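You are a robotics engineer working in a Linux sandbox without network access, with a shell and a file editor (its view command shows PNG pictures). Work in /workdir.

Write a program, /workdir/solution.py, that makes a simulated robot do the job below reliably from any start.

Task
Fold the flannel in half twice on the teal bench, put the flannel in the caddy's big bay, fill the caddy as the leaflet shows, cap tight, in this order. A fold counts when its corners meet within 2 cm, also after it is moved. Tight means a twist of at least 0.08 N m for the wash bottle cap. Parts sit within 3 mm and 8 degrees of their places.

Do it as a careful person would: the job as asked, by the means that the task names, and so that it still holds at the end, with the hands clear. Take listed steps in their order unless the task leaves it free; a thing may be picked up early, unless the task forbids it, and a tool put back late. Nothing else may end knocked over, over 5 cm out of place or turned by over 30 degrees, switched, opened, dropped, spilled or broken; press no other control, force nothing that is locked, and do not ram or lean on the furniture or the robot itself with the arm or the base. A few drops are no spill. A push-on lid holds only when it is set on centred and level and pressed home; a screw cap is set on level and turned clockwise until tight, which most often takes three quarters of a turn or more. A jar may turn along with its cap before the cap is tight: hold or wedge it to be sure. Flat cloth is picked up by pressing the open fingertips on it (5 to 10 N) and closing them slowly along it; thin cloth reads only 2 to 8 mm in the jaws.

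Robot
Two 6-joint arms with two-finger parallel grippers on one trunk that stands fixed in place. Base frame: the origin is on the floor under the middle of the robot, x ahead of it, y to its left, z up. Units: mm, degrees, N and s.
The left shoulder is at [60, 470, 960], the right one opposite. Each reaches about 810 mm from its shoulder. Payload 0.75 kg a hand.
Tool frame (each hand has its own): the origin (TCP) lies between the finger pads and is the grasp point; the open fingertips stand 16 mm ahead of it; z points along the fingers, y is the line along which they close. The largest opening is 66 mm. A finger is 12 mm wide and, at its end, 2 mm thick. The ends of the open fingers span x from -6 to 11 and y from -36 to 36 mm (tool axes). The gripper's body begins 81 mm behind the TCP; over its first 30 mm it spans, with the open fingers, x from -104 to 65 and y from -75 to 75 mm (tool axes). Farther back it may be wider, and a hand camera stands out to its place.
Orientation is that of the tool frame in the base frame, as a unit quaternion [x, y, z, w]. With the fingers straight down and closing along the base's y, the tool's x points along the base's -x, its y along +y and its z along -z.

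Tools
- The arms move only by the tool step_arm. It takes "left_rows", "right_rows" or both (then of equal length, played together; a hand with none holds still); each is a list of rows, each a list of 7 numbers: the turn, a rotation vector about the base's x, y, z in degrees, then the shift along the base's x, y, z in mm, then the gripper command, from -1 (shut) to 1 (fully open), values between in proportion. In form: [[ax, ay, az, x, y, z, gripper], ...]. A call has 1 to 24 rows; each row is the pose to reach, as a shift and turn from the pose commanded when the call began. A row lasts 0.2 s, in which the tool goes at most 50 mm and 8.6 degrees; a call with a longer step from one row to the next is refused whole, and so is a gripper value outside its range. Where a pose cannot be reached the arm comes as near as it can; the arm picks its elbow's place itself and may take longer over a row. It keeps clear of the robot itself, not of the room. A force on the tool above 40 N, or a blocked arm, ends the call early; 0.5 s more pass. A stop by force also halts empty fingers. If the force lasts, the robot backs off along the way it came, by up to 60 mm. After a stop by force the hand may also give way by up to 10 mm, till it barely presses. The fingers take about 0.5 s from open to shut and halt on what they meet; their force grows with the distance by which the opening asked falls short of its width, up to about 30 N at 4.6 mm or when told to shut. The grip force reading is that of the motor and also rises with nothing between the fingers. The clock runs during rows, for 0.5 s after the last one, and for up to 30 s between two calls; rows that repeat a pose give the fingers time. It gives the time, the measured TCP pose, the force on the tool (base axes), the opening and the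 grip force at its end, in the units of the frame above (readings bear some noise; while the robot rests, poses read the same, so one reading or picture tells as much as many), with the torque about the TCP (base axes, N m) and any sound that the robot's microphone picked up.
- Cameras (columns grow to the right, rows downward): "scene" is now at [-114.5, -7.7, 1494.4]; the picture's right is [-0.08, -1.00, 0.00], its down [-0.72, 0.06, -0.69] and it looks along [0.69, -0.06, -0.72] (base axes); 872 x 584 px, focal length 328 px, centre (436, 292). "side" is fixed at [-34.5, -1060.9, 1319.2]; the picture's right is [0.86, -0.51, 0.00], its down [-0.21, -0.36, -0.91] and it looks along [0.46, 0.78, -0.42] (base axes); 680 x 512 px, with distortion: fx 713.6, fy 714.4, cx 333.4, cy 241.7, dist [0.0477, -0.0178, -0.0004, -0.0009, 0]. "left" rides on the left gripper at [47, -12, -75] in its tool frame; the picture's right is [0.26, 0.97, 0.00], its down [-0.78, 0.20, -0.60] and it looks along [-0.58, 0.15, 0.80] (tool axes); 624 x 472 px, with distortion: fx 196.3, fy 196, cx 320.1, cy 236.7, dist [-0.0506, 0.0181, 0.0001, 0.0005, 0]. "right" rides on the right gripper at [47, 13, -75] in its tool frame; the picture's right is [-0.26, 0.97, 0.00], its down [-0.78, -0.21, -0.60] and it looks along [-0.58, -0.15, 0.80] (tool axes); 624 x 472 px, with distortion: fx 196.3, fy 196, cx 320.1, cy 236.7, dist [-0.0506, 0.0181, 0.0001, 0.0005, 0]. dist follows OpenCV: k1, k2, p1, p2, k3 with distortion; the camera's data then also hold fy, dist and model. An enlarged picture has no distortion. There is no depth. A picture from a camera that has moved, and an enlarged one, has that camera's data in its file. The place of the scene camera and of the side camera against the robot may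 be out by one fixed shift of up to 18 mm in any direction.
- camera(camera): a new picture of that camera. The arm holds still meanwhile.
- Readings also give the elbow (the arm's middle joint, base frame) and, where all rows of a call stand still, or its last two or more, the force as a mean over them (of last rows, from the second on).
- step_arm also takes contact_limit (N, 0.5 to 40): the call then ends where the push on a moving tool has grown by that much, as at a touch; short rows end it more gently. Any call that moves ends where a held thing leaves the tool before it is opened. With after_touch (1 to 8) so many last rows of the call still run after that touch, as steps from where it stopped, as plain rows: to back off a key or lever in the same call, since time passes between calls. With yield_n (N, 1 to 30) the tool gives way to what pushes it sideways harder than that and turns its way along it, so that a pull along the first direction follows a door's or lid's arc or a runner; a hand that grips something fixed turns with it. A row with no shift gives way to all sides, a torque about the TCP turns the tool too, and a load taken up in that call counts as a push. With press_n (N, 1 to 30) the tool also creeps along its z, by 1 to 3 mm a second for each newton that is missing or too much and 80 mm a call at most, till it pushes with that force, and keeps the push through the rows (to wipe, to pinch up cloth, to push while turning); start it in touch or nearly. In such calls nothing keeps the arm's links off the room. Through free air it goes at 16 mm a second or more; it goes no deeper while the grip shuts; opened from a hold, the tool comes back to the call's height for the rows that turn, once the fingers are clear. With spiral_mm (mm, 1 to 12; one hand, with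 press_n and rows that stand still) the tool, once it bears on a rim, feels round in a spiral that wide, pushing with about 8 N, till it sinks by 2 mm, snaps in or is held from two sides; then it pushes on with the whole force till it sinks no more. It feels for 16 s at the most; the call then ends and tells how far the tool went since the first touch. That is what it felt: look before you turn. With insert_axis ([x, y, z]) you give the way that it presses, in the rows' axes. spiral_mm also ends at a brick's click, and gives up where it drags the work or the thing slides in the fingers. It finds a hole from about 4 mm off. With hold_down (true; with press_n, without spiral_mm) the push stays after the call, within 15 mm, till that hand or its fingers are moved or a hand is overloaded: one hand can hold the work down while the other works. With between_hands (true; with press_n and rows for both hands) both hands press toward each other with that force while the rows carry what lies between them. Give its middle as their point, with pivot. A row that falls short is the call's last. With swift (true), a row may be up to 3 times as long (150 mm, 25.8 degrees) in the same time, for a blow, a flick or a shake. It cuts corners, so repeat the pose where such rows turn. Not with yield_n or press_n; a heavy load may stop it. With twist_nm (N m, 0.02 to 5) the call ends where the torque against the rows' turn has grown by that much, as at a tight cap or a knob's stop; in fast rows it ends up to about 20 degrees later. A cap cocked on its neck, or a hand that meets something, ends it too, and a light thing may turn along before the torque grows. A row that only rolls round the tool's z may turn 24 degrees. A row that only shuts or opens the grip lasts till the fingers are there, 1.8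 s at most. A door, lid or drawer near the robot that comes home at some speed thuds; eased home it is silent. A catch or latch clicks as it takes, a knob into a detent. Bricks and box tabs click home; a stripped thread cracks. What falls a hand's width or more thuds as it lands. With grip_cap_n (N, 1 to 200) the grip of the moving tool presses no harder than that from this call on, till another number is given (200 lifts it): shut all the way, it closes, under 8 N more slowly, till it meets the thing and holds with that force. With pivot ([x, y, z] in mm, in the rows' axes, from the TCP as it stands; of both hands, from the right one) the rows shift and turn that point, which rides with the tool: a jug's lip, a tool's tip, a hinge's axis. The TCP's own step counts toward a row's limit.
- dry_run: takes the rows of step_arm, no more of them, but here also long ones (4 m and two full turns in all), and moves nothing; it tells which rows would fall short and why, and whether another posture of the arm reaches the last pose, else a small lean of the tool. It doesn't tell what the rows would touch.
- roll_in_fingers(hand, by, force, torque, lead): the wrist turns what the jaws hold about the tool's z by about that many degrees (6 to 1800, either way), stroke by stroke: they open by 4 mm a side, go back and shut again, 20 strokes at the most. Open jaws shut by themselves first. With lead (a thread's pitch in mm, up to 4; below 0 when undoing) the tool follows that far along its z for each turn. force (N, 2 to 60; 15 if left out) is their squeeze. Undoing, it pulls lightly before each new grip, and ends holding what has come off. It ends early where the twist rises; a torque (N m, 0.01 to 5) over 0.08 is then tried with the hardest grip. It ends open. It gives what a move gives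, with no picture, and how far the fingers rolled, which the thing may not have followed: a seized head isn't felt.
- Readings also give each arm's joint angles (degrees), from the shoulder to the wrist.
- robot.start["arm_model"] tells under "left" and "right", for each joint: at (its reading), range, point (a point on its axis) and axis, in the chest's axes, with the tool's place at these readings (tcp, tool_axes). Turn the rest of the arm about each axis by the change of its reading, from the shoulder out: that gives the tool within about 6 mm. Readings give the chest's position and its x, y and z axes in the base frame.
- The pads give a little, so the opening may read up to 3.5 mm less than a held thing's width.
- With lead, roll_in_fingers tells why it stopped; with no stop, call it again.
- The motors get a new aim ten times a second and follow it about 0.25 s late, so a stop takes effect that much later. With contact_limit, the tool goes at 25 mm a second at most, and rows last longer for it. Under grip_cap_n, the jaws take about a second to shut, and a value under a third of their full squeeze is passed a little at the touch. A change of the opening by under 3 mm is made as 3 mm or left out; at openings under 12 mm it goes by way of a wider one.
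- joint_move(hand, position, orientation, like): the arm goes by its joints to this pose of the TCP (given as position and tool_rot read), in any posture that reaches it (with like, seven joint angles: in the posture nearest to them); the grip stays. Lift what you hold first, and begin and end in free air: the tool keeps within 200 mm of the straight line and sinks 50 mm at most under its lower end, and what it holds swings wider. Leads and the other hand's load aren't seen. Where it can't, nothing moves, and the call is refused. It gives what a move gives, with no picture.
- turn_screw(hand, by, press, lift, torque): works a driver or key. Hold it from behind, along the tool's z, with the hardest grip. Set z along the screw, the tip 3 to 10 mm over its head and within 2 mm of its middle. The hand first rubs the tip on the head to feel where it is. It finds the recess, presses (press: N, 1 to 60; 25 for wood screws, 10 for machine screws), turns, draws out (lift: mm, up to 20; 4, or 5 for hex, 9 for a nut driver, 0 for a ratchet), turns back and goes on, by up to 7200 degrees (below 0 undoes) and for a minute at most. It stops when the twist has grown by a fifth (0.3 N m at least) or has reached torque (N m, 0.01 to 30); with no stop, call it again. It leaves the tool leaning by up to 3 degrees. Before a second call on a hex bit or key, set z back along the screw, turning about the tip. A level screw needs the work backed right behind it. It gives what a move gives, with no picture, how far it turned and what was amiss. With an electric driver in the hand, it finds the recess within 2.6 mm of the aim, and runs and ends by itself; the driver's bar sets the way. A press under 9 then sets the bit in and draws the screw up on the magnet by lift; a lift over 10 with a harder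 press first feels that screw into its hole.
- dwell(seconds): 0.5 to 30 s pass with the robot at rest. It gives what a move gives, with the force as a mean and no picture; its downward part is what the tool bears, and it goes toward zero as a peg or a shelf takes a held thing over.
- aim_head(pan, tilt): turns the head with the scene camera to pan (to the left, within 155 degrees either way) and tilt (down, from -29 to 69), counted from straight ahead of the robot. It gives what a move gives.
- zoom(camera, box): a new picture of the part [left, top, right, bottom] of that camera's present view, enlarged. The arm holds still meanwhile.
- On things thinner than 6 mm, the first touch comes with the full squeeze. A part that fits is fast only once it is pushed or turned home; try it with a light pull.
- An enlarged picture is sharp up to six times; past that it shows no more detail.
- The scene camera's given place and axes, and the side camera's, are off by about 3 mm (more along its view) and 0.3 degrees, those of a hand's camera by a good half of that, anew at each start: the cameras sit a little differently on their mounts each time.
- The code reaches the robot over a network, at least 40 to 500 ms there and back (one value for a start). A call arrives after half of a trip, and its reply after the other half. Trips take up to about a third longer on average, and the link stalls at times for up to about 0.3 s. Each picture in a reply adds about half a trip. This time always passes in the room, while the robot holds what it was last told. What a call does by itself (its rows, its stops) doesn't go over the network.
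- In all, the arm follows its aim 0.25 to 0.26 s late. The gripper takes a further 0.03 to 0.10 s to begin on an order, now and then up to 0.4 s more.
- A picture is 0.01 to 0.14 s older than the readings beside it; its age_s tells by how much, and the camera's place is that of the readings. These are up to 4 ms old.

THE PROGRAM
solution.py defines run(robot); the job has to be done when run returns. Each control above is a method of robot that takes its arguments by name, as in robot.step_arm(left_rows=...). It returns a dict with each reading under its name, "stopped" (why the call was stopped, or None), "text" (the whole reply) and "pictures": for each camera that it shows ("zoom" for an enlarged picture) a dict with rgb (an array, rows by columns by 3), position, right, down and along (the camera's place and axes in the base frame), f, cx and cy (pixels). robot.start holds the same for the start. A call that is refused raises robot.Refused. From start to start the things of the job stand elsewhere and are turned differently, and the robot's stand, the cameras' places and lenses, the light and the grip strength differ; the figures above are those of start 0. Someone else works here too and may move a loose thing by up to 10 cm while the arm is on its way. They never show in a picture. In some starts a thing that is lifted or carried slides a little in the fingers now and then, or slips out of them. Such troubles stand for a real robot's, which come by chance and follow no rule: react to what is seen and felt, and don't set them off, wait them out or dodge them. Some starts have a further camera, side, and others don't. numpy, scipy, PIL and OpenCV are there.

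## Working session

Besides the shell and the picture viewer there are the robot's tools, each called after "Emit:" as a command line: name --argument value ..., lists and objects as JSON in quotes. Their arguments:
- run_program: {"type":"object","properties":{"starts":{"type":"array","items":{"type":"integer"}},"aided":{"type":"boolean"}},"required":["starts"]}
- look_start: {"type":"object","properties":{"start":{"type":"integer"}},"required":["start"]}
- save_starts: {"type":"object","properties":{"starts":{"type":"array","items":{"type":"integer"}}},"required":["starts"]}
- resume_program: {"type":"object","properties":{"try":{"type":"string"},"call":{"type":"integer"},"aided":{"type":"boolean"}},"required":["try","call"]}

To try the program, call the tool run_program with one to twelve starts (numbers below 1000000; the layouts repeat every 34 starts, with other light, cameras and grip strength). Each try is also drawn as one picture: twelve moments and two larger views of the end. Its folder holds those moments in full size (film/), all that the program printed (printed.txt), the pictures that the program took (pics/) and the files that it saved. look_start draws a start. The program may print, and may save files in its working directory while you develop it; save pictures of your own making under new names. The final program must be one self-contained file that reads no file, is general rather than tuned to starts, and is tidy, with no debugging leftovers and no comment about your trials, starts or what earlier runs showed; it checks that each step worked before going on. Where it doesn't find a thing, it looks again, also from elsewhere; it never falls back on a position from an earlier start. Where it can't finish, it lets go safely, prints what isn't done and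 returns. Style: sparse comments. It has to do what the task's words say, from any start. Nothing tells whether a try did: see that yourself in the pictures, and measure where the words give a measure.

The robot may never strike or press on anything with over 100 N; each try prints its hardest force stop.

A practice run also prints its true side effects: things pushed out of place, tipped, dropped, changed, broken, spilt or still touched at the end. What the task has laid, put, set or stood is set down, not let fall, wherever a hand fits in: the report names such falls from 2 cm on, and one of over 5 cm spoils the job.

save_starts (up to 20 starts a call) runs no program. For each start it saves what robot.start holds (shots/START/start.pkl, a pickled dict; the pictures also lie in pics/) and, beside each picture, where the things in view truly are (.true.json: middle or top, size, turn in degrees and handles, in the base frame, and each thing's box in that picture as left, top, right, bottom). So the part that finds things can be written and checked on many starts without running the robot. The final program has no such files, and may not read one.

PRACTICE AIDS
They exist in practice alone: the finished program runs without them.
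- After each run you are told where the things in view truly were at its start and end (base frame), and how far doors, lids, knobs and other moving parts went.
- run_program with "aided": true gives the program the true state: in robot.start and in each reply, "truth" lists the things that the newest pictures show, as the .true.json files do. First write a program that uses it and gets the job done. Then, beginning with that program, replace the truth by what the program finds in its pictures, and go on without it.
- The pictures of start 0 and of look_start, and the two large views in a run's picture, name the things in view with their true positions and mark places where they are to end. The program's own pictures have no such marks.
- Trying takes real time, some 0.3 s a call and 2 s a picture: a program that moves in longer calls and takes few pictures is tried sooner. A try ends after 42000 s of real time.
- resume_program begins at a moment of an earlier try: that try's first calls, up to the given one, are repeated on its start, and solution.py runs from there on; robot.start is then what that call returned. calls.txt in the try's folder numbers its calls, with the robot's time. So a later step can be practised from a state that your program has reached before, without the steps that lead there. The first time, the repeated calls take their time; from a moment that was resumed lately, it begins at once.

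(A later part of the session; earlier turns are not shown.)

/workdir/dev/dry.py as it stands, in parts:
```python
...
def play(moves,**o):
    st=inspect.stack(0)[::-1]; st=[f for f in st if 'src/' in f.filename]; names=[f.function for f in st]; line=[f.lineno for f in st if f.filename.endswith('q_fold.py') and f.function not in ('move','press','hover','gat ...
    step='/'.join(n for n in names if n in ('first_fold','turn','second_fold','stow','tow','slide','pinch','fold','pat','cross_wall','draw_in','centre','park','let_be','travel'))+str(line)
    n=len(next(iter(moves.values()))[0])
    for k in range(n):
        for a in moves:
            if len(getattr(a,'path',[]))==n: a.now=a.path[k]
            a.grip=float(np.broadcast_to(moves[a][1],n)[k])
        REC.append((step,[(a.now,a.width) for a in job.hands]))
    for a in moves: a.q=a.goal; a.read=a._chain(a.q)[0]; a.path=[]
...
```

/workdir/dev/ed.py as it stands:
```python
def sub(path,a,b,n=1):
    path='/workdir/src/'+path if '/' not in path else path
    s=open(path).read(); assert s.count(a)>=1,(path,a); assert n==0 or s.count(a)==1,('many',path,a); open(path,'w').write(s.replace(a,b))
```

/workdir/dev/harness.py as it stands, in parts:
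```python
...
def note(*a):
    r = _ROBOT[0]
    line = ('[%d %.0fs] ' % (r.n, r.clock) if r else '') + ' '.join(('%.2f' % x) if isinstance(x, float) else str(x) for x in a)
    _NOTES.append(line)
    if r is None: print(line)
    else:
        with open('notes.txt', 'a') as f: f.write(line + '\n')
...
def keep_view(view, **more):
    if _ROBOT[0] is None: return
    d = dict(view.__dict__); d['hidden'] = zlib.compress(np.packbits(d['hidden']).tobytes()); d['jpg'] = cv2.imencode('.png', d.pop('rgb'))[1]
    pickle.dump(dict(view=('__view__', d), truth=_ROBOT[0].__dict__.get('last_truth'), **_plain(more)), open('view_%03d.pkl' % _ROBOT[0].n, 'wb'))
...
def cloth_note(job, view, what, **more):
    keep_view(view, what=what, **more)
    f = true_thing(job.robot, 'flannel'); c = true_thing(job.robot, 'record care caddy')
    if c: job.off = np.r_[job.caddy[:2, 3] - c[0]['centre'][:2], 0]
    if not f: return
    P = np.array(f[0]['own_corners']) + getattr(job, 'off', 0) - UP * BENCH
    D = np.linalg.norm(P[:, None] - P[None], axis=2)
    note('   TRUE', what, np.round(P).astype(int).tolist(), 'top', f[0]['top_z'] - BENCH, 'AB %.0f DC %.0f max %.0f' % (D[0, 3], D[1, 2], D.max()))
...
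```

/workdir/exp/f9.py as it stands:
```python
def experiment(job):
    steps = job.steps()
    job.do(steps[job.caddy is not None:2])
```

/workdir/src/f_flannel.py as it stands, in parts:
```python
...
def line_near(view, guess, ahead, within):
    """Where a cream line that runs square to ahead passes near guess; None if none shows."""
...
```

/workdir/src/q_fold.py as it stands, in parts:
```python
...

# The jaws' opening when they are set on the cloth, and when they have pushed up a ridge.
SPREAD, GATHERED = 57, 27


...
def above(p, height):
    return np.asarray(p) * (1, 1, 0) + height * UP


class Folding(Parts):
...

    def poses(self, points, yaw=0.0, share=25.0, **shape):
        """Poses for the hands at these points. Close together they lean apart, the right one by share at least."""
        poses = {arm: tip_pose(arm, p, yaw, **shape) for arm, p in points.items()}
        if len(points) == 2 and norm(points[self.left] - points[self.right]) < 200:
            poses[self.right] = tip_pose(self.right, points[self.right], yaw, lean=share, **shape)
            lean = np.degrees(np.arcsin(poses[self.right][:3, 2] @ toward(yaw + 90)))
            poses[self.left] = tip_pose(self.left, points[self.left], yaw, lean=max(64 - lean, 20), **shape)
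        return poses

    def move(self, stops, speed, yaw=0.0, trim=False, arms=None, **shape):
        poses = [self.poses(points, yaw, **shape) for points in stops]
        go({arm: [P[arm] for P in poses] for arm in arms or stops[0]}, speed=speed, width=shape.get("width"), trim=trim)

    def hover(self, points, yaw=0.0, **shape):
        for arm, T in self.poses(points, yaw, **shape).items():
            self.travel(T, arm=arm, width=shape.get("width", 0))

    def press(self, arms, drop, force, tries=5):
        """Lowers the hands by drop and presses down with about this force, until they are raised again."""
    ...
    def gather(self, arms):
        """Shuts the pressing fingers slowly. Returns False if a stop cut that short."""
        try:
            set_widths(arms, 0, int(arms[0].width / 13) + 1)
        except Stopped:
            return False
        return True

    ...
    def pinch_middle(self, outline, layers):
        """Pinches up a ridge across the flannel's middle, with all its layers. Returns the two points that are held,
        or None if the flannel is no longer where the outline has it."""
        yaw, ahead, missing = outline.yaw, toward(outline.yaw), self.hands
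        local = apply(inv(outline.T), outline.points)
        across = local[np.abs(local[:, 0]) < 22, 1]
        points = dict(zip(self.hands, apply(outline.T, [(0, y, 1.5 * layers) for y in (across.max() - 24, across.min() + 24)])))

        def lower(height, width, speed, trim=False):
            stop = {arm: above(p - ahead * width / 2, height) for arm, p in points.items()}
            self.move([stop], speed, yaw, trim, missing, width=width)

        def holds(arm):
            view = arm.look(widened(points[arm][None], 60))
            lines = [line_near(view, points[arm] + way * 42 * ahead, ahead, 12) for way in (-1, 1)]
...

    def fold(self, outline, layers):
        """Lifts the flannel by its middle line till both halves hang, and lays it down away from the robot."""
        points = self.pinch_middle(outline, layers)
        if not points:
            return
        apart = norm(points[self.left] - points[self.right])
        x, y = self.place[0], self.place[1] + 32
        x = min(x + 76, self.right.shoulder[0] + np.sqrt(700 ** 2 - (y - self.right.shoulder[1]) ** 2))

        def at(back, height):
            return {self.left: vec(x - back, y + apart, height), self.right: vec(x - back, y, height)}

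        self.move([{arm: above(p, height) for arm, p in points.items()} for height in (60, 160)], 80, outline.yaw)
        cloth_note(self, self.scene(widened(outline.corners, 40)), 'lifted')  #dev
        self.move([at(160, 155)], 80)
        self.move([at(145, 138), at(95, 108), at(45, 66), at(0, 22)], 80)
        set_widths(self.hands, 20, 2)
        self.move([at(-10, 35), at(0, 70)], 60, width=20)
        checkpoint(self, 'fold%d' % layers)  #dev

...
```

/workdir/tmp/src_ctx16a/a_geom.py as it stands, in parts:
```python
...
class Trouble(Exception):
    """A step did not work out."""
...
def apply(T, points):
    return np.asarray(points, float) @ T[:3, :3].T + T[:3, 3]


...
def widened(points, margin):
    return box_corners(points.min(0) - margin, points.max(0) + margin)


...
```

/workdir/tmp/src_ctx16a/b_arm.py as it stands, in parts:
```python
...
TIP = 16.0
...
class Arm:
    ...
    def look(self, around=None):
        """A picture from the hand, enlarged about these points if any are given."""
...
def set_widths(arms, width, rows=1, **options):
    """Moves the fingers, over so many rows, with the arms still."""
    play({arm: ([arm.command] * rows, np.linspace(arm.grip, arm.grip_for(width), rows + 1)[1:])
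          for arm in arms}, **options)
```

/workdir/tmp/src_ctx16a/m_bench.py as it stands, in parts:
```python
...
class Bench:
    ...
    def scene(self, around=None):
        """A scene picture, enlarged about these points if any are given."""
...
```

View /workdir/tmp/a.png

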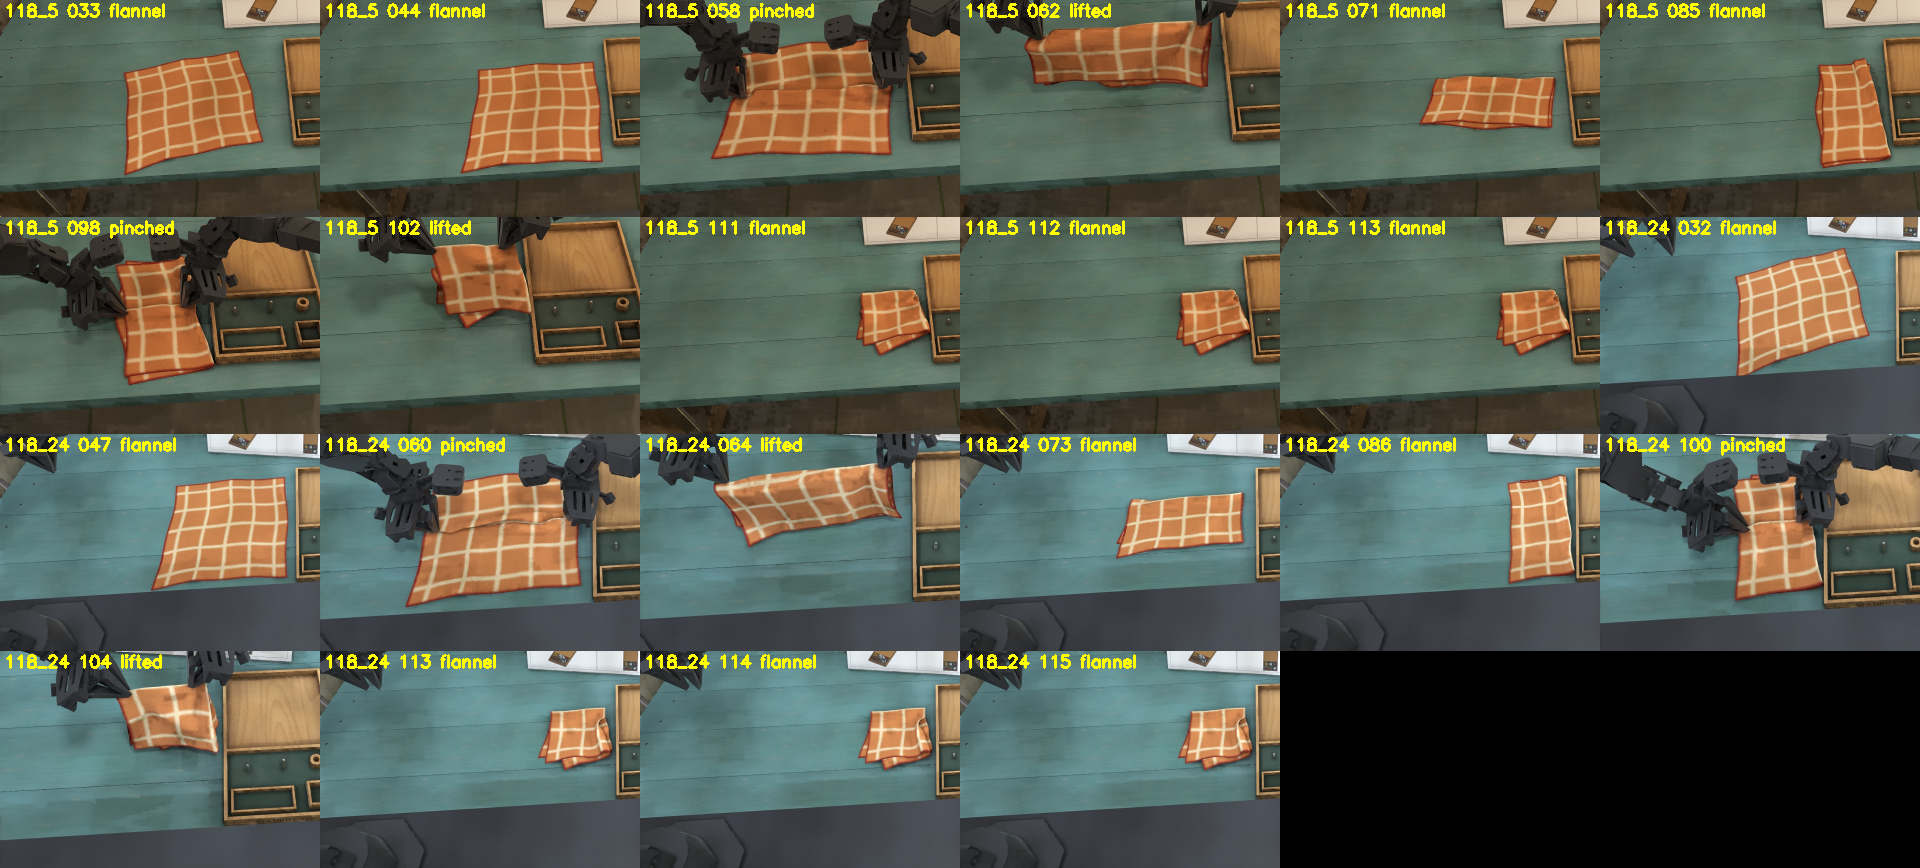

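```bash
cd /workdir/dev && cat > /tmp/e.py <<'EOF'
from ed import sub
sub('q_fold.py','''# The jaws' opening when they are set on the cloth, and when they have pushed up a ridge.
SPREAD, GATHERED = 57, 27
''','''# For so many layers: the jaws' opening when they are set on the cloth, their push, and what they read with a ridge in them.
PINCHES = {1: (38, 6, 1.1), 2: (42, 22, 1.1)}
''')
p='/workdir/src/q_fold.py'; s=open(p).read()
a=s.index('        def lower(height, width'); b=s.index('    def fold(self')
s=s[:a]+'''        width, force, least = PINCHES[layers]

        def at(height):
            return {arm: above(p - ahead * width / 2, height) for arm, p in points.items()}

        def holds(arm):
            view = arm.look(widened(points[arm][None], 60))
            lines = [line_near(view, points[arm] + way * 42 * ahead, ahead, 12) for way in (-1, 1)]
            keep_view(view, what='ridge', seen=[p for p in lines if p is not None]); note('  ridge', arm.side, arm.width, [p if p is None else round(float((p - points[arm]) @ ahead), 1) for p in lines])  #dev
            return least < arm.width < 7

        self.hover(at(35), yaw, width=width)
        for attempt in range(4):
            self.move([at(20)], 50, yaw, True, missing, width=width)
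            for arm in missing:
                view = arm.look(widened(points[arm][None], 40))
                seen = line_near(view, points[arm], ahead, 18)
                note('  line', arm.side, seen if seen is None else (seen - points[arm]) @ ahead); keep_view(view, what='line', seen=seen)  #dev
                if seen is None and not attempt:
                    return None
                points[arm] = points[arm] if seen is None else seen
            self.move([at(10)], 40, yaw, True, missing, width=width)
            self.press(missing, 9, force + attempt)
            note('  tips', [(a.side, apply(a.T, (4, 0, TIP)) - points[a]) for a in missing])  #dev
            if self.gather(missing):
                cloth_note(self, self.scene(widened(outline.corners, 40)), 'pinched')  #dev
                missing = [arm for arm in missing if not holds(arm)]
                if not missing:
                    return points
            set_widths(missing, width, 2)
        raise Trouble("the flannel could not be pinched up")

'''+s[b:]
s=s.replace('def poses(self, points, yaw=0.0, share=25.0, **shape):','def poses(self, points, yaw=0.0, share=38.0, **shape):')
s=s.replace('(across.max() - 24, across.min() + 24)','(across.max() - 26, across.min() + 26)')
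open(p,'w').write(s)
EOF
python3 - < /tmp/e.py; cd ..; ./build.py exp/f9.py
```

```text
2195 lines
```

Emit:
run_program --starts '[24,5]' --aided true

```text
start 24: the program ran to its end; ended at 210 s after 109 calls; force stops 0; side effects: none; picture: runs/119_start24/film.png
truly, at the start (base frame, mm): flannel middle [406.0, 283.0, 741.0], its own corners [[210.0, 385.0, 741.0], [301.0, 98.0, 741.0], [592.0, 184.0, 741.0], [501.0, 472.0, 743.0]], 100% lying open; teal bench top [520.0, 80.0, 740.0], turned -90.0 degrees; caddy's big bay top [451.0, -70.0, 748.0], turned -90.0 degrees; velvet record brush middle [486.0, -302.0, 758.0], turned -178.0 degrees; record wash bottle middle [569.0, -226.0, 780.0], turned 74.0 degrees; record weight middle [655.0, -370.0, 758.0], turned -44.0 degrees; spindle adapter middle [381.0, -317.0, 749.0], turned 168.0 degrees; spindle adapter middle [318.0, -422.0, 749.0], turned -52.0 degrees; stylus brush middle [253.0, -250.0, 760.0], turned -116.0 degrees; wash bottle cap middle [305.0, -262.0, 749.0], turned 152.0 degrees; record care caddy middle [385.0, -70.0, 761.0], turned -90.0 degrees; leaflet middle [716.0, 76.0, 873.0], turned -98.0 degrees; brush stand middle [495.0, -235.0, 749.0], turned 180.0 degrees
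truly, at the end (base frame, mm): flannel middle [403.0, 132.0, 748.0], its own corners [[341.0, 204.0, 741.0], [316.0, 200.0, 742.0], [319.0, 199.0, 741.0], [337.0, 192.0, 742.0]], 27% lying open; teal bench top [520.0, 80.0, 740.0], turned -90.0 degrees; caddy's big bay top [451.0, -70.0, 748.0], turned -90.0 degrees; velvet record brush middle [486.0, -302.0, 758.0], turned -178.0 degrees; record wash bottle middle [569.0, -226.0, 780.0], turned 74.0 degrees; record weight middle [655.0, -370.0, 758.0], turned -44.0 degrees; spindle adapter middle [381.0, -317.0, 749.0], turned 168.0 degrees; spindle adapter middle [318.0, -422.0, 749.0], turned -52.0 degrees; stylus brush middle [253.0, -250.0, 760.0], turned -116.0 degrees; wash bottle cap middle [305.0, -262.0, 749.0], turned 152.0 degrees; brush stand middle [495.0, -235.0, 749.0], turned 180.0 degrees

start 5: the program ran to its end; ended at 210 s after 108 calls; force stops 0; side effects: none; picture: runs/119_start5/film.png
truly, at the start (base frame, mm): flannel middle [511.0, 173.0, 741.0], its own corners [[325.0, 294.0, 741.0], [388.0, -1.0, 741.0], [686.0, 56.0, 741.0], [624.0, 352.0, 743.0]], 100% lying open; teal bench top [670.0, -20.0, 740.0], turned -90.0 degrees; caddy's big bay top [601.0, -170.0, 748.0], turned -90.0 degrees; velvet record brush middle [376.0, -417.0, 758.0], turned 109.0 degrees; record wash bottle middle [774.0, -379.0, 780.0], turned -127.0 degrees; record weight middle [617.0, -405.0, 758.0], turned -59.0 degrees; spindle adapter middle [705.0, -390.0, 749.0], turned -115.0 degrees; spindle adapter middle [484.0, -492.0, 749.0], turned -58.0 degrees; stylus brush middle [503.0, -429.0, 760.0], turned -48.0 degrees; wash bottle cap middle [541.0, -359.0, 749.0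], turned -131.0 degrees; record care caddy middle [535.0, -170.0, 761.0], turned -90.0 degrees
truly, at the end (base frame, mm): flannel middle [497.0, 17.0, 748.0], its own corners [[432.0, 103.0, 741.0], [421.0, 82.0, 741.0], [400.0, 27.0, 741.0], [398.0, 39.0, 741.0]], 28% lying open; teal bench top [670.0, -20.0, 740.0], turned -90.0 degrees; caddy's big bay top [601.0, -170.0, 748.0], turned -90.0 degrees; velvet record brush middle [376.0, -417.0, 758.0], turned 109.0 degrees; record wash bottle middle [774.0, -379.0, 780.0], turned -127.0 degrees; record weight middle [617.0, -405.0, 758.0], turned -59.0 degrees; spindle adapter middle [705.0, -390.0, 749.0], turned -115.0 degrees; spindle adapter middle [484.0, -492.0, 749.0], turned -58.0 degrees; stylus brush middle [503.0, -429.0, 760.0], turned -48.0 degrees; wash bottle cap middle [541.0, -359.0, 749.0], turned -131.0 degrees; brush stand middle [645.0, -335.0, 749.0], turned -180.0 degrees; record care caddy middle [535.0, -170.0, 761.0], turned -90.0 degrees
Not done: fold the flannel twice (the flannel does not lie flat and square)
```

```bash
cd /workdir && cat src/q_fold.py && cd dev && python3 fs.py 119_24 119_5
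```

```text
# ---------------------------------------------------------------- folding

# For so many layers: the jaws' opening when they are set on the cloth, their push, and what they read with a ridge in them.
PINCHES = {1: (38, 6, 1.1), 2: (42, 22, 1.1)}


def tip_pose(arm, p, yaw=0.0, width=0.0, lean=10.0, dip=0.0):
    """The hand turned to the other one, jaws along yaw, its nearer fingertip at p (z from the bench).
    It leans further, and then tips forward, as far as its reach demands."""
    side = np.sign(arm.shoulder[1])
    for total in np.arange(lean, 85):
        over = min(total, max(lean, 35))
        R = rot(np.cross(toward(yaw), UP) * (dip + total - over) * DEG) @ hand_pose(p, yaw - 90 * side, over)[:3, :3]
        T = pose(p + UP * (BENCH + 6 * np.sin(over * DEG)), R) @ pose((-4, side * width / 2, -TIP))
        if arm.stretch(T) < -8:
            break
    return T


def level_pose(arm, p, facing, lean=0.0):
    """The middle between the fingertips at p (z from the bench), leaning toward facing, and more if the reach demands."""
    for lean in np.arange(lean, 60, 0.5):
        T = hand_pose(p + UP * (BENCH + 6 * np.sin(lean * DEG)), facing, lean) @ pose((-4, 0, -TIP))
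        if arm.stretch(T) < -10:
            break
    return T


def above(p, height):
    return np.asarray(p) * (1, 1, 0) + height * UP


class Folding(Parts):
    """Folds the flannel with both hands beside the caddy, and brings it into the bay."""

    def flannel(self):
        """With the hands out of the way: the outline of the flannel on the bench."""
        self.park_both()
        low, high = self.caddy[:3, 3] + vec(-240, 60, 0), self.caddy[:3, 3] + vec(260, 700, 0)
        view = self.scene(box_corners(low, high))
        view.hide(apply(self.caddy, box_corners((-165, -103, 0), (165, 103, RIM))), 2)
        view.hide(apply(self.leaflet, PAGE * (1, 1, 0.94) + 18 * UP), 0)
        points = flannel_points(view, low, high, 2)
        if len(points) < 8000:
            raise Trouble("the flannel was not found")
        outline = Outline(points if len(points) > 70000 else flannel_points(view, low, high, 5))
        note('outline', outline.corners[:, :2].round().tolist(), 2 * outline.half[:2], outline.yaw); cloth_note(self, view, 'flannel', seen=outline.corners)  #dev
        return outline

    # Hands on the cloth

    def poses(self, points, yaw=0.0, share=38.0, **shape):
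        """Poses for the hands at these points. Close together they lean apart, the right one by share at least."""
        poses = {arm: tip_pose(arm, p, yaw, **shape) for arm, p in points.items()}
        if len(points) == 2 and norm(points[self.left] - points[self.right]) < 200:
            poses[self.right] = tip_pose(self.right, points[self.right], yaw, lean=share, **shape)
            lean = np.degrees(np.arcsin(poses[self.right][:3, 2] @ toward(yaw + 90)))
            poses[self.left] = tip_pose(self.left, points[self.left], yaw, lean=max(64 - lean, 20), **shape)
        return poses

    def move(self, stops, speed, yaw=0.0, trim=False, arms=None, **shape):
        poses = [self.poses(points, yaw, **shape) for points in stops]
        go({arm: [P[arm] for P in poses] for arm in arms or stops[0]}, speed=speed, width=shape.get("width"), trim=trim)

    def hover(self, points, yaw=0.0, **shape):
        for arm, T in self.poses(points, yaw, **shape).items():
            self.travel(T, arm=arm, width=shape.get("width", 0))

    def press(self, arms, drop, force, tries=5):
        """Lowers the hands by drop and presses down with about this force, until they are raised again."""
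        free = {arm: np.clip(arm.value("wrist_force")[2], 1.5, 6) for arm in arms}
        more = dict.fromkeys(arms, force)
        for lower in [drop] + [0] * (tries - 1):
            for arm in more:
                arm.push += more[arm]
            if lower:
                go({arm: [shifted(arm.aim, -UP * lower)] for arm in more}, speed=30)
            else:
                play({arm: ([arm.holding(arm.goal)], arm.grip) for arm in more})
            short = {arm: force + free[arm] - arm.value("wrist_force")[2] for arm in more}
            note('  press', [(a.side, '%.1f push %.1f f %.1f' % (tip_height(a), a.push, force - short[a]), a.value('wrist_force')[:2]) for a in more])  #dev
            more = {arm: max(min(short[arm], force), (580 / norm((arm.aim[:3, 3] - arm.shoulder)[:2])) ** 2)
                    for arm in more if short[arm] > force / 5}
            if not more:
                break

    def tow(self, arm, spot, shift):
        """Pulls the flannel along by a spot near its leading edge, under the shut fingertips."""
        T = hand_pose(above(spot, BENCH + 2), heading(shift), 20) @ pose((-4, 0, -TIP))
        self.travel(shifted(T, 40 * UP), arm=arm, width=0)
        arm.go(shifted(T, 10 * UP), speed=80)
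        self.press([arm], 10, 8)
        arm.go(shifted(arm.aim, shift), speed=40)
        note('  towed', shift, arm.value('wrist_force'), tip_height(arm))  #dev
        arm.go(shifted(arm.aim, 50 * UP), speed=80)

    def slide(self, outline, end, spots):
        """Drags the flannel to this pose under the shut fingertips, set on these spots of it, without swinging it out."""
        def least(T):
            return apply(T, SQUARE * outline.half).min(0) * vec(1, 1, 0)

        def at(T, height):
            return {arm: above(apply(T, spot), height) for arm, spot in spots.items()}

        change = gap(end, outline.T)
        bound = np.minimum(least(outline.T), least(end))
        path = [nudged(outline.T, change * s) for s in np.linspace(0, 1, int(norm(change * vec(1, 1, 0, 0, 0, 190)) / 25) + 2)]
        path = [shifted(T, np.maximum(bound - least(T), 0)) for T in path]
        self.hover(at(path[0], 40))
        self.move([at(path[0], 12)], 80)
        self.press(spots, 11, 5)
        self.move([at(T, 1) for T in path[1:]], 70)
        note('  slid', [(a.side, a.value('wrist_force')) for a in spots])  #dev
        self.move([at(path[-1], 50)], 80)

    def gather(self, arms):
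        """Shuts the pressing fingers slowly. Returns False if a stop cut that short."""
        try:
            set_widths(arms, 0, int(arms[0].width / 13) + 1)
        except Stopped:
            return False
        return True

    # The folds

    def pinch_middle(self, outline, layers):
        """Pinches up a ridge across the flannel's middle, with all its layers. Returns the two points that are held,
        or None if the flannel is no longer where the outline has it."""
        yaw, ahead, missing = outline.yaw, toward(outline.yaw), self.hands
        local = apply(inv(outline.T), outline.points)
        across = local[np.abs(local[:, 0]) < 22, 1]
        points = dict(zip(self.hands, apply(outline.T, [(0, y, 1.5 * layers) for y in (across.max() - 26, across.min() + 26)])))

        width, force, least = PINCHES[layers]

        def at(height):
            return {arm: above(p - ahead * width / 2, height) for arm, p in points.items()}

        def holds(arm):
            view = arm.look(widened(points[arm][None], 60))
            lines = [line_near(view, points[arm] + way * 42 * ahead, ahead, 12) for way in (-1, 1)]
            keep_view(view, what='ridge', seen=[p for p in lines if p is not None]); note('  ridge', arm.side, arm.width, [p if p is None else round(float((p - points[arm]) @ ahead), 1) for p in lines])  #dev
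            return least < arm.width < 7

        self.hover(at(35), yaw, width=width)
        for attempt in range(4):
            self.move([at(20)], 50, yaw, True, missing, width=width)
            for arm in missing:
                view = arm.look(widened(points[arm][None], 40))
                seen = line_near(view, points[arm], ahead, 18)
                note('  line', arm.side, seen if seen is None else (seen - points[arm]) @ ahead); keep_view(view, what='line', seen=seen)  #dev
                if seen is None and not attempt:
                    return None
                points[arm] = points[arm] if seen is None else seen
            self.move([at(10)], 40, yaw, True, missing, width=width)
            self.press(missing, 9, force + attempt)
            note('  tips', [(a.side, apply(a.T, (4, 0, TIP)) - points[a]) for a in missing])  #dev
            if self.gather(missing):
                cloth_note(self, self.scene(widened(outline.corners, 40)), 'pinched')  #dev
                missing = [arm for arm in missing if not holds(arm)]
                if not missing:
                    return points
            set_widths(missing, width, 2)
        raise Trouble("the flannel could not be pinched up")

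    def fold(self, outline, layers):
        """Lifts the flannel by its middle line till both halves hang, and lays it down away from the robot."""
        points = self.pinch_middle(outline, layers)
        if not points:
            return
        apart = norm(points[self.left] - points[self.right])
        x, y = self.place[0], self.place[1] + 32
        x = min(x + 76, self.right.shoulder[0] + np.sqrt(700 ** 2 - (y - self.right.shoulder[1]) ** 2))

        def at(back, height):
            return {self.left: vec(x - back, y + apart, height), self.right: vec(x - back, y, height)}

        self.move([{arm: above(p, height) for arm, p in points.items()} for height in (60, 160)], 80, outline.yaw)
        cloth_note(self, self.scene(widened(outline.corners, 40)), 'lifted')  #dev
        self.move([at(160, 155)], 80)
        self.move([at(145, 138), at(95, 108), at(45, 66), at(0, 22)], 80)
        set_widths(self.hands, 20, 2)
        self.move([at(-10, 35), at(0, 70)], 60, width=20)
        checkpoint(self, 'fold%d' % layers)  #dev

    @property
    def place(self):
        """Where the middle of the flannel's right edge is to lie for a fold: beside the caddy, as near as the bench allows."""
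        return vec(max(self.caddy[0, 3] - 55, 380), self.caddy[1, 3] + 125, 0)

    def right_reach(self, p):
        return norm((p - self.right.shoulder)[:2])

    def next_move(self, outline, layers):
        """Folds the flannel if it lies right for that, or else draws it there. Halved, it has to lie lengthwise."""
        half, crosswise = HALF / layers, layers > 1 and outline.half[0] < outline.half[1]
        end = flat_pose(self.place[0], self.place[1] + half, -92 * crosswise)
        back = np.clip(305 - min(end[0, 3], outline.T[0, 3] + 99 * crosswise), -110, 0)
        spots = [(back, 120, 0), (back, -125, 0)] if layers == 1 else [(115, 20, 0), (back, -55, 0)]
        spots = dict(zip(self.hands, apply(flat_pose(0, 0, 90 * crosswise, 0), spots)))
        room = outline.corners[1:3, 1].min() - self.place[1] + 5
        pinch = apply(outline.T, (0, -half, 0))
        if self.right_reach(apply(outline.T, spots[self.right])) > 705 and room > 15:
            self.tow(self.left, apply(outline.T, (np.clip(6 * outline.yaw, -50, 90), 22 - outline.half[1], 0)), toward(-90) * room)
        elif crosswise or abs(outline.yaw) > 10 or pinch[0] < 345 or self.right_reach(pinch) > max(self.right_reach(self.place) + 12, 640):
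            self.slide(outline, end, spots)
        else:
            checkpoint(self, 'placed%d' % layers)  #dev
            self.fold(outline, layers)

    def fold_twice(self):
        """Looks at the flannel before each move, and goes by the size that it has."""
        for _ in range(14):
            outline = self.flannel()
            try:
                if outline.measures(HALF, HALF, 28):
                    return
                if outline.measures(2 * HALF, 2 * HALF + 8, 30):
                    outline.complete()
                    self.next_move(outline, 1)
                elif outline.measures(HALF, 2 * HALF, 32):
                    self.next_move(outline, 2)
                else:
                    raise Trouble("the flannel does not lie flat and square")
            except Stopped:
                self.let_be()
        raise Trouble("the flannel could not be folded")

    # Into the bay

    @property
    def bay(self):
        return self.caddy @ pose(above(BAY, 0))

    def packet(self):
        """With the hands out of the way: the outline of the folded flannel, in the bay or beside it,
        and by how many quarter turns its loose corners, where the red hems meet, come to lie at the far left."""
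        self.park_both()
        low, high = self.bay[:3, 3] + vec(-300, -115, 0), self.bay[:3, 3] + vec(135, 450, 0)
        view = self.scene(box_corners(low, high))
        points = flannel_points(view, low, high, 12, 0.65)
        if len(points) < 8000:
            raise Trouble("the flannel was not found")
        outline, red = Outline(points), view.pick(redness(view), view.project(points + 12 * UP))
        view.hide(np.r_[points[::40], points[::40] + 30 * UP], 8)
        self.follow_caddy(view)
        hems = apply(inv(outline.T), points[red >= np.percentile(red, 95)]).mean(0)
        note('packet', apply(inv(self.bay), outline.corners)[:, :2].round().tolist(), 2 * outline.half[:2], outline.yaw, heading(hems)); cloth_note(self, view, 'packet', seen=outline.corners)  #dev
        return outline, round(wrap(45 - heading(hems)) / 90)

    def draw_in(self, start, end, lean=0.0):
        """Drags the packet within the bay under the right fingertips, which press on it at start."""
        arm, shares = self.right, np.linspace(0, 1, int(norm(end - start) / 30) + 2)[1:]
        arm.go(*(level_pose(arm, above(start + (end - start) * s, 11), 78, lean * (1 - s)) for s in shares), speed=50)
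        arm.go(shifted(arm.aim, 45 * UP), speed=60)

    def shift_in_bay(self, spot, shift):
        """Drags the packet by a spot of it; both in the bay's frame."""
        arm, (start, end) = self.right, apply(self.bay, [spot, spot + shift])
        self.travel(level_pose(arm, above(start, 60), 78), width=30)
        arm.go(level_pose(arm, above(start, 25), 78), speed=80, trim=True)
        self.press([arm], 14, 6)
        self.draw_in(start, end)

    def pat(self, outline, floor):
        """Pats down the loose corners, which curl up."""
        corner = outline.corners[3] - 14 * toward(outline.yaw + 90)
        arm = min(self.hands, key=lambda arm: norm(corner - arm.shoulder))
        for back in range(12, 40, 2):
            spot = corner - back * toward(outline.yaw)
            high, near, low = (level_pose(arm, above(spot, floor + height), arm.bearing(spot), 15) for height in (48, 28, 2))
            if tilt_of(low) > 134:
                break
        note('  pat', arm.side, back, 180 - tilt_of(low))  #dev
        self.travel(high, arm=arm, width=0)
        arm.go(near, speed=60, trim=True)
        self.press([arm], 26, 4, 2)
        cloth_note(self, self.scene(widened(outline.corners, 60)), 'patted')  #dev
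        arm.go(high, speed=60)

    def knock_up(self, outline):
        """Knocks the packet's loose edges into line against the bay's left wall."""
        middle, edge = apply(inv(self.bay), outline.T[:3, 3])[0], apply(inv(self.bay), outline.corners[3])[1]
        self.shift_in_bay(vec(middle + 22, edge - 75, 0), vec(-5 - middle, 108 - edge, 0))
        self.pat(self.packet()[0], BAY[2])

    def beside_bay(self):
        """Where the packet waits to cross the wall: nearer to the robot if the reach demands it."""
        for x in range(-4, -45, -4):
            if max(norm((apply(self.bay, (x + dx, y, 0)) - arm.shoulder)[:2])
                   for arm, dx, y in ((self.left, 40, 130), (self.right, 0, 155))) < 715:
                break
        return self.bay @ pose((x, 221, 0))

    def cross_wall(self, outline):
        """The left hand presses the corners together and pushes, while the right one lifts the crease over the wall.
        Then the right one strokes back the top layer, which has run ahead, presses on all layers and draws them in."""
        left, right = self.hands
        ahead, inward = toward(outline.yaw), toward(outline.yaw + 90)
        pin, crease = outline.corners[3] - 36 * ahead - 26 * inward, outline.corners[1:3].mean(0) + 12 * inward
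        way = self.bay[:3, 1] * (131 - apply(inv(self.bay), pin)[1])
        pin = pin - ahead * np.clip(1.4 * (norm((pin + way - left.shoulder)[:2]) - 718), 0, 40)
        facings = {left: left.bearing(pin + way) - 10, right: right.bearing(crease) + 10}

        def at(arm, p, height):
            return level_pose(arm, above(p, height), facings[arm], 38 if arm is left else 30)

        self.travel(at(left, pin, 50), arm=left, width=30)
        self.travel(at(right, crease, 50), arm=right, width=42)
        go({left: [at(left, pin, 16)], right: [at(right, crease, 15)]}, speed=60, trim=True)
        self.press(self.hands, 13, 6, 3)
        if not self.gather([right]):
            return
        right.go(at(right, crease + 8 * inward, 30), at(right, crease + 20 * inward, 52), speed=50)
        note('  crease', right.width)  #dev
        if right.width < 1.2:
            return
        go({left: [at(left, pin + way * s, 3) for s in (0.55, 1)],
            right: [at(right, crease + way * s + slack * inward, height) for s, slack, height in ((0.55, 20, 52), (1, 12, 30))]}, speed=50)
        right.set_width(42, 3)
        start = apply(self.bay, (apply(inv(self.bay), crease)[0] + 12, 79, 0))
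        landing = [level_pose(right, above(start - back * self.bay[:3, 1], height), 78, 37) for back, height in ((27, 45), (27, 34), (0, 14))]
        right.go(shifted(right.aim, 22 * UP), speed=60)
        go({left: [at(left, pin + way + 17 * inward, 3)], right: landing[:1]}, speed=50)
        checkpoint(self, 'draped')  #dev
        right.go(landing[1], speed=50, trim=True)
        right.go(landing[2], speed=30)
        self.press([right], 3, 6, 3)
        cloth_note(self, self.scene(widened(outline.corners, 90)), 'pressed')  #dev
        left.go(shifted(left.aim, 50 * UP), speed=60)
        self.draw_in(start, apply(self.bay, (12, -58, 0)), 37)

    def stow(self):
        """Turns the packet's crease toward the caddy, and brings the packet over the wall into the bay."""
        patted = knocked = False
        for _ in range(14):
            (outline, quarters), beside = self.packet(), self.beside_bay()
            local, miss = apply(inv(self.bay), outline.points), gap(outline.T, beside)
            middle, inside = local.mean(0), (np.abs(local[:, :2]) < (92, 100)).mean(0).min() > 0.995
            if inside and (knocked or quarters):
                checkpoint(self, 'stowed')  #dev
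                return
            with suppress(Stopped):
                if inside:
                    checkpoint(self, 'inside')  #dev
                    knocked = True
                    self.knock_up(outline)
                elif np.percentile(local[:, 1], 20) < 45:
                    self.shift_in_bay(np.minimum(middle, (90, 40, 0)), -middle)
                elif quarters:
                    spot = 62 * toward(30 if quarters > 0 else 100)
                    end = flat_pose(*outline.T[:2, 3], np.copysign(90, quarters))
                    self.slide(outline, end, {self.left: spot, self.right: -spot})
                elif not patted:
                    patted = True
                    self.pat(outline, 0)
                elif np.abs(miss / vec(15, 10, 1, 1, 1, 8 * DEG)).max() > 1:
                    self.slide(outline, beside, {self.left: vec(30, 50, 0), self.right: vec(-45, -45, 0)})
                else:
                    checkpoint(self, 'beside')  #dev
                    self.cross_wall(outline)
            self.let_be()
        raise Trouble("the flannel could not be brought into the bay")

    def let_be(self):
        """Opens the hands that pinch the flannel, close over it, and raises them."""
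        for arm in self.hands:
            if arm.width < 20 and arm.aim[2, 3] < BENCH + 130:
                arm.go(shifted(arm.aim, UP * min(BENCH + 42 - arm.aim[2, 3], 0)), speed=50)
                arm.set_width(46, 2)
            self.rise(arm, 80)
== 119_24 slid L 2.25 R 0.50 p 262/266 wL 1.90 [-38.8, 43.2] wR 1.90 [-40.2, 43.5] 
  62 lifted B-A(6,-4,7) C-D(5,4,-5) top177 
  71 flannel B-A(12,-3,-2) C-D(5,-2,-1) top14 slid 
  85 flannel B-A(-2,-12,-2) C-D(-2,-4,-1) top14 L 1.75 R -1.75 p 268/268 wL 4.00 [-42.2, 44.7] wR 3.40 [None, None] 
  100 lifted B(-3,-8,0) C(-26,-17,-2) D(-30,-16,1) top180 max34 
  109 flannel B(-4,-12,1) C(-22,-5,0) D(-25,-4,1) top26 max25
== 119_5 slid L 5.50 R 2.00 p 267/265 wL 4.70 [-42.5, 42.5] wR 2.20 [-40.0, 42.7] 
  59 lifted B-A(6,-3,7) C-D(1,0,-4) top183 
  68 flannel B-A(12,-2,-2) C-D(3,-2,-1) top14 slid 
  82 flannel B-A(-2,-11,-2) C-D(-2,-3,-1) top15 L 2.25 R -1.50 p 266/288 wL 2.20 [-41.2, 43.5] wR 3.10 [-34.3, 38.7] 
  97 lifted B(4,-43,-24) C(-14,-56,-21) D(-31,-29,5) top180 max61 
  106 flannel B(-34,-64,0) C(-32,-76,0) D(-11,-21,0) top31 max82 !TROUBLE Traceback (most recent call last): 
  107 flannel B(-34,-64,0) C(-32,-76,0) D(-11,-21,0) top31 max82 !TROUBLE Traceback (most recent call last): 
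  108 flannel B(-34,-64,0) C(-32,-76,0) D(-11,-21,0) top31 max82 !TROUBLE Traceback (most recent call last):
```

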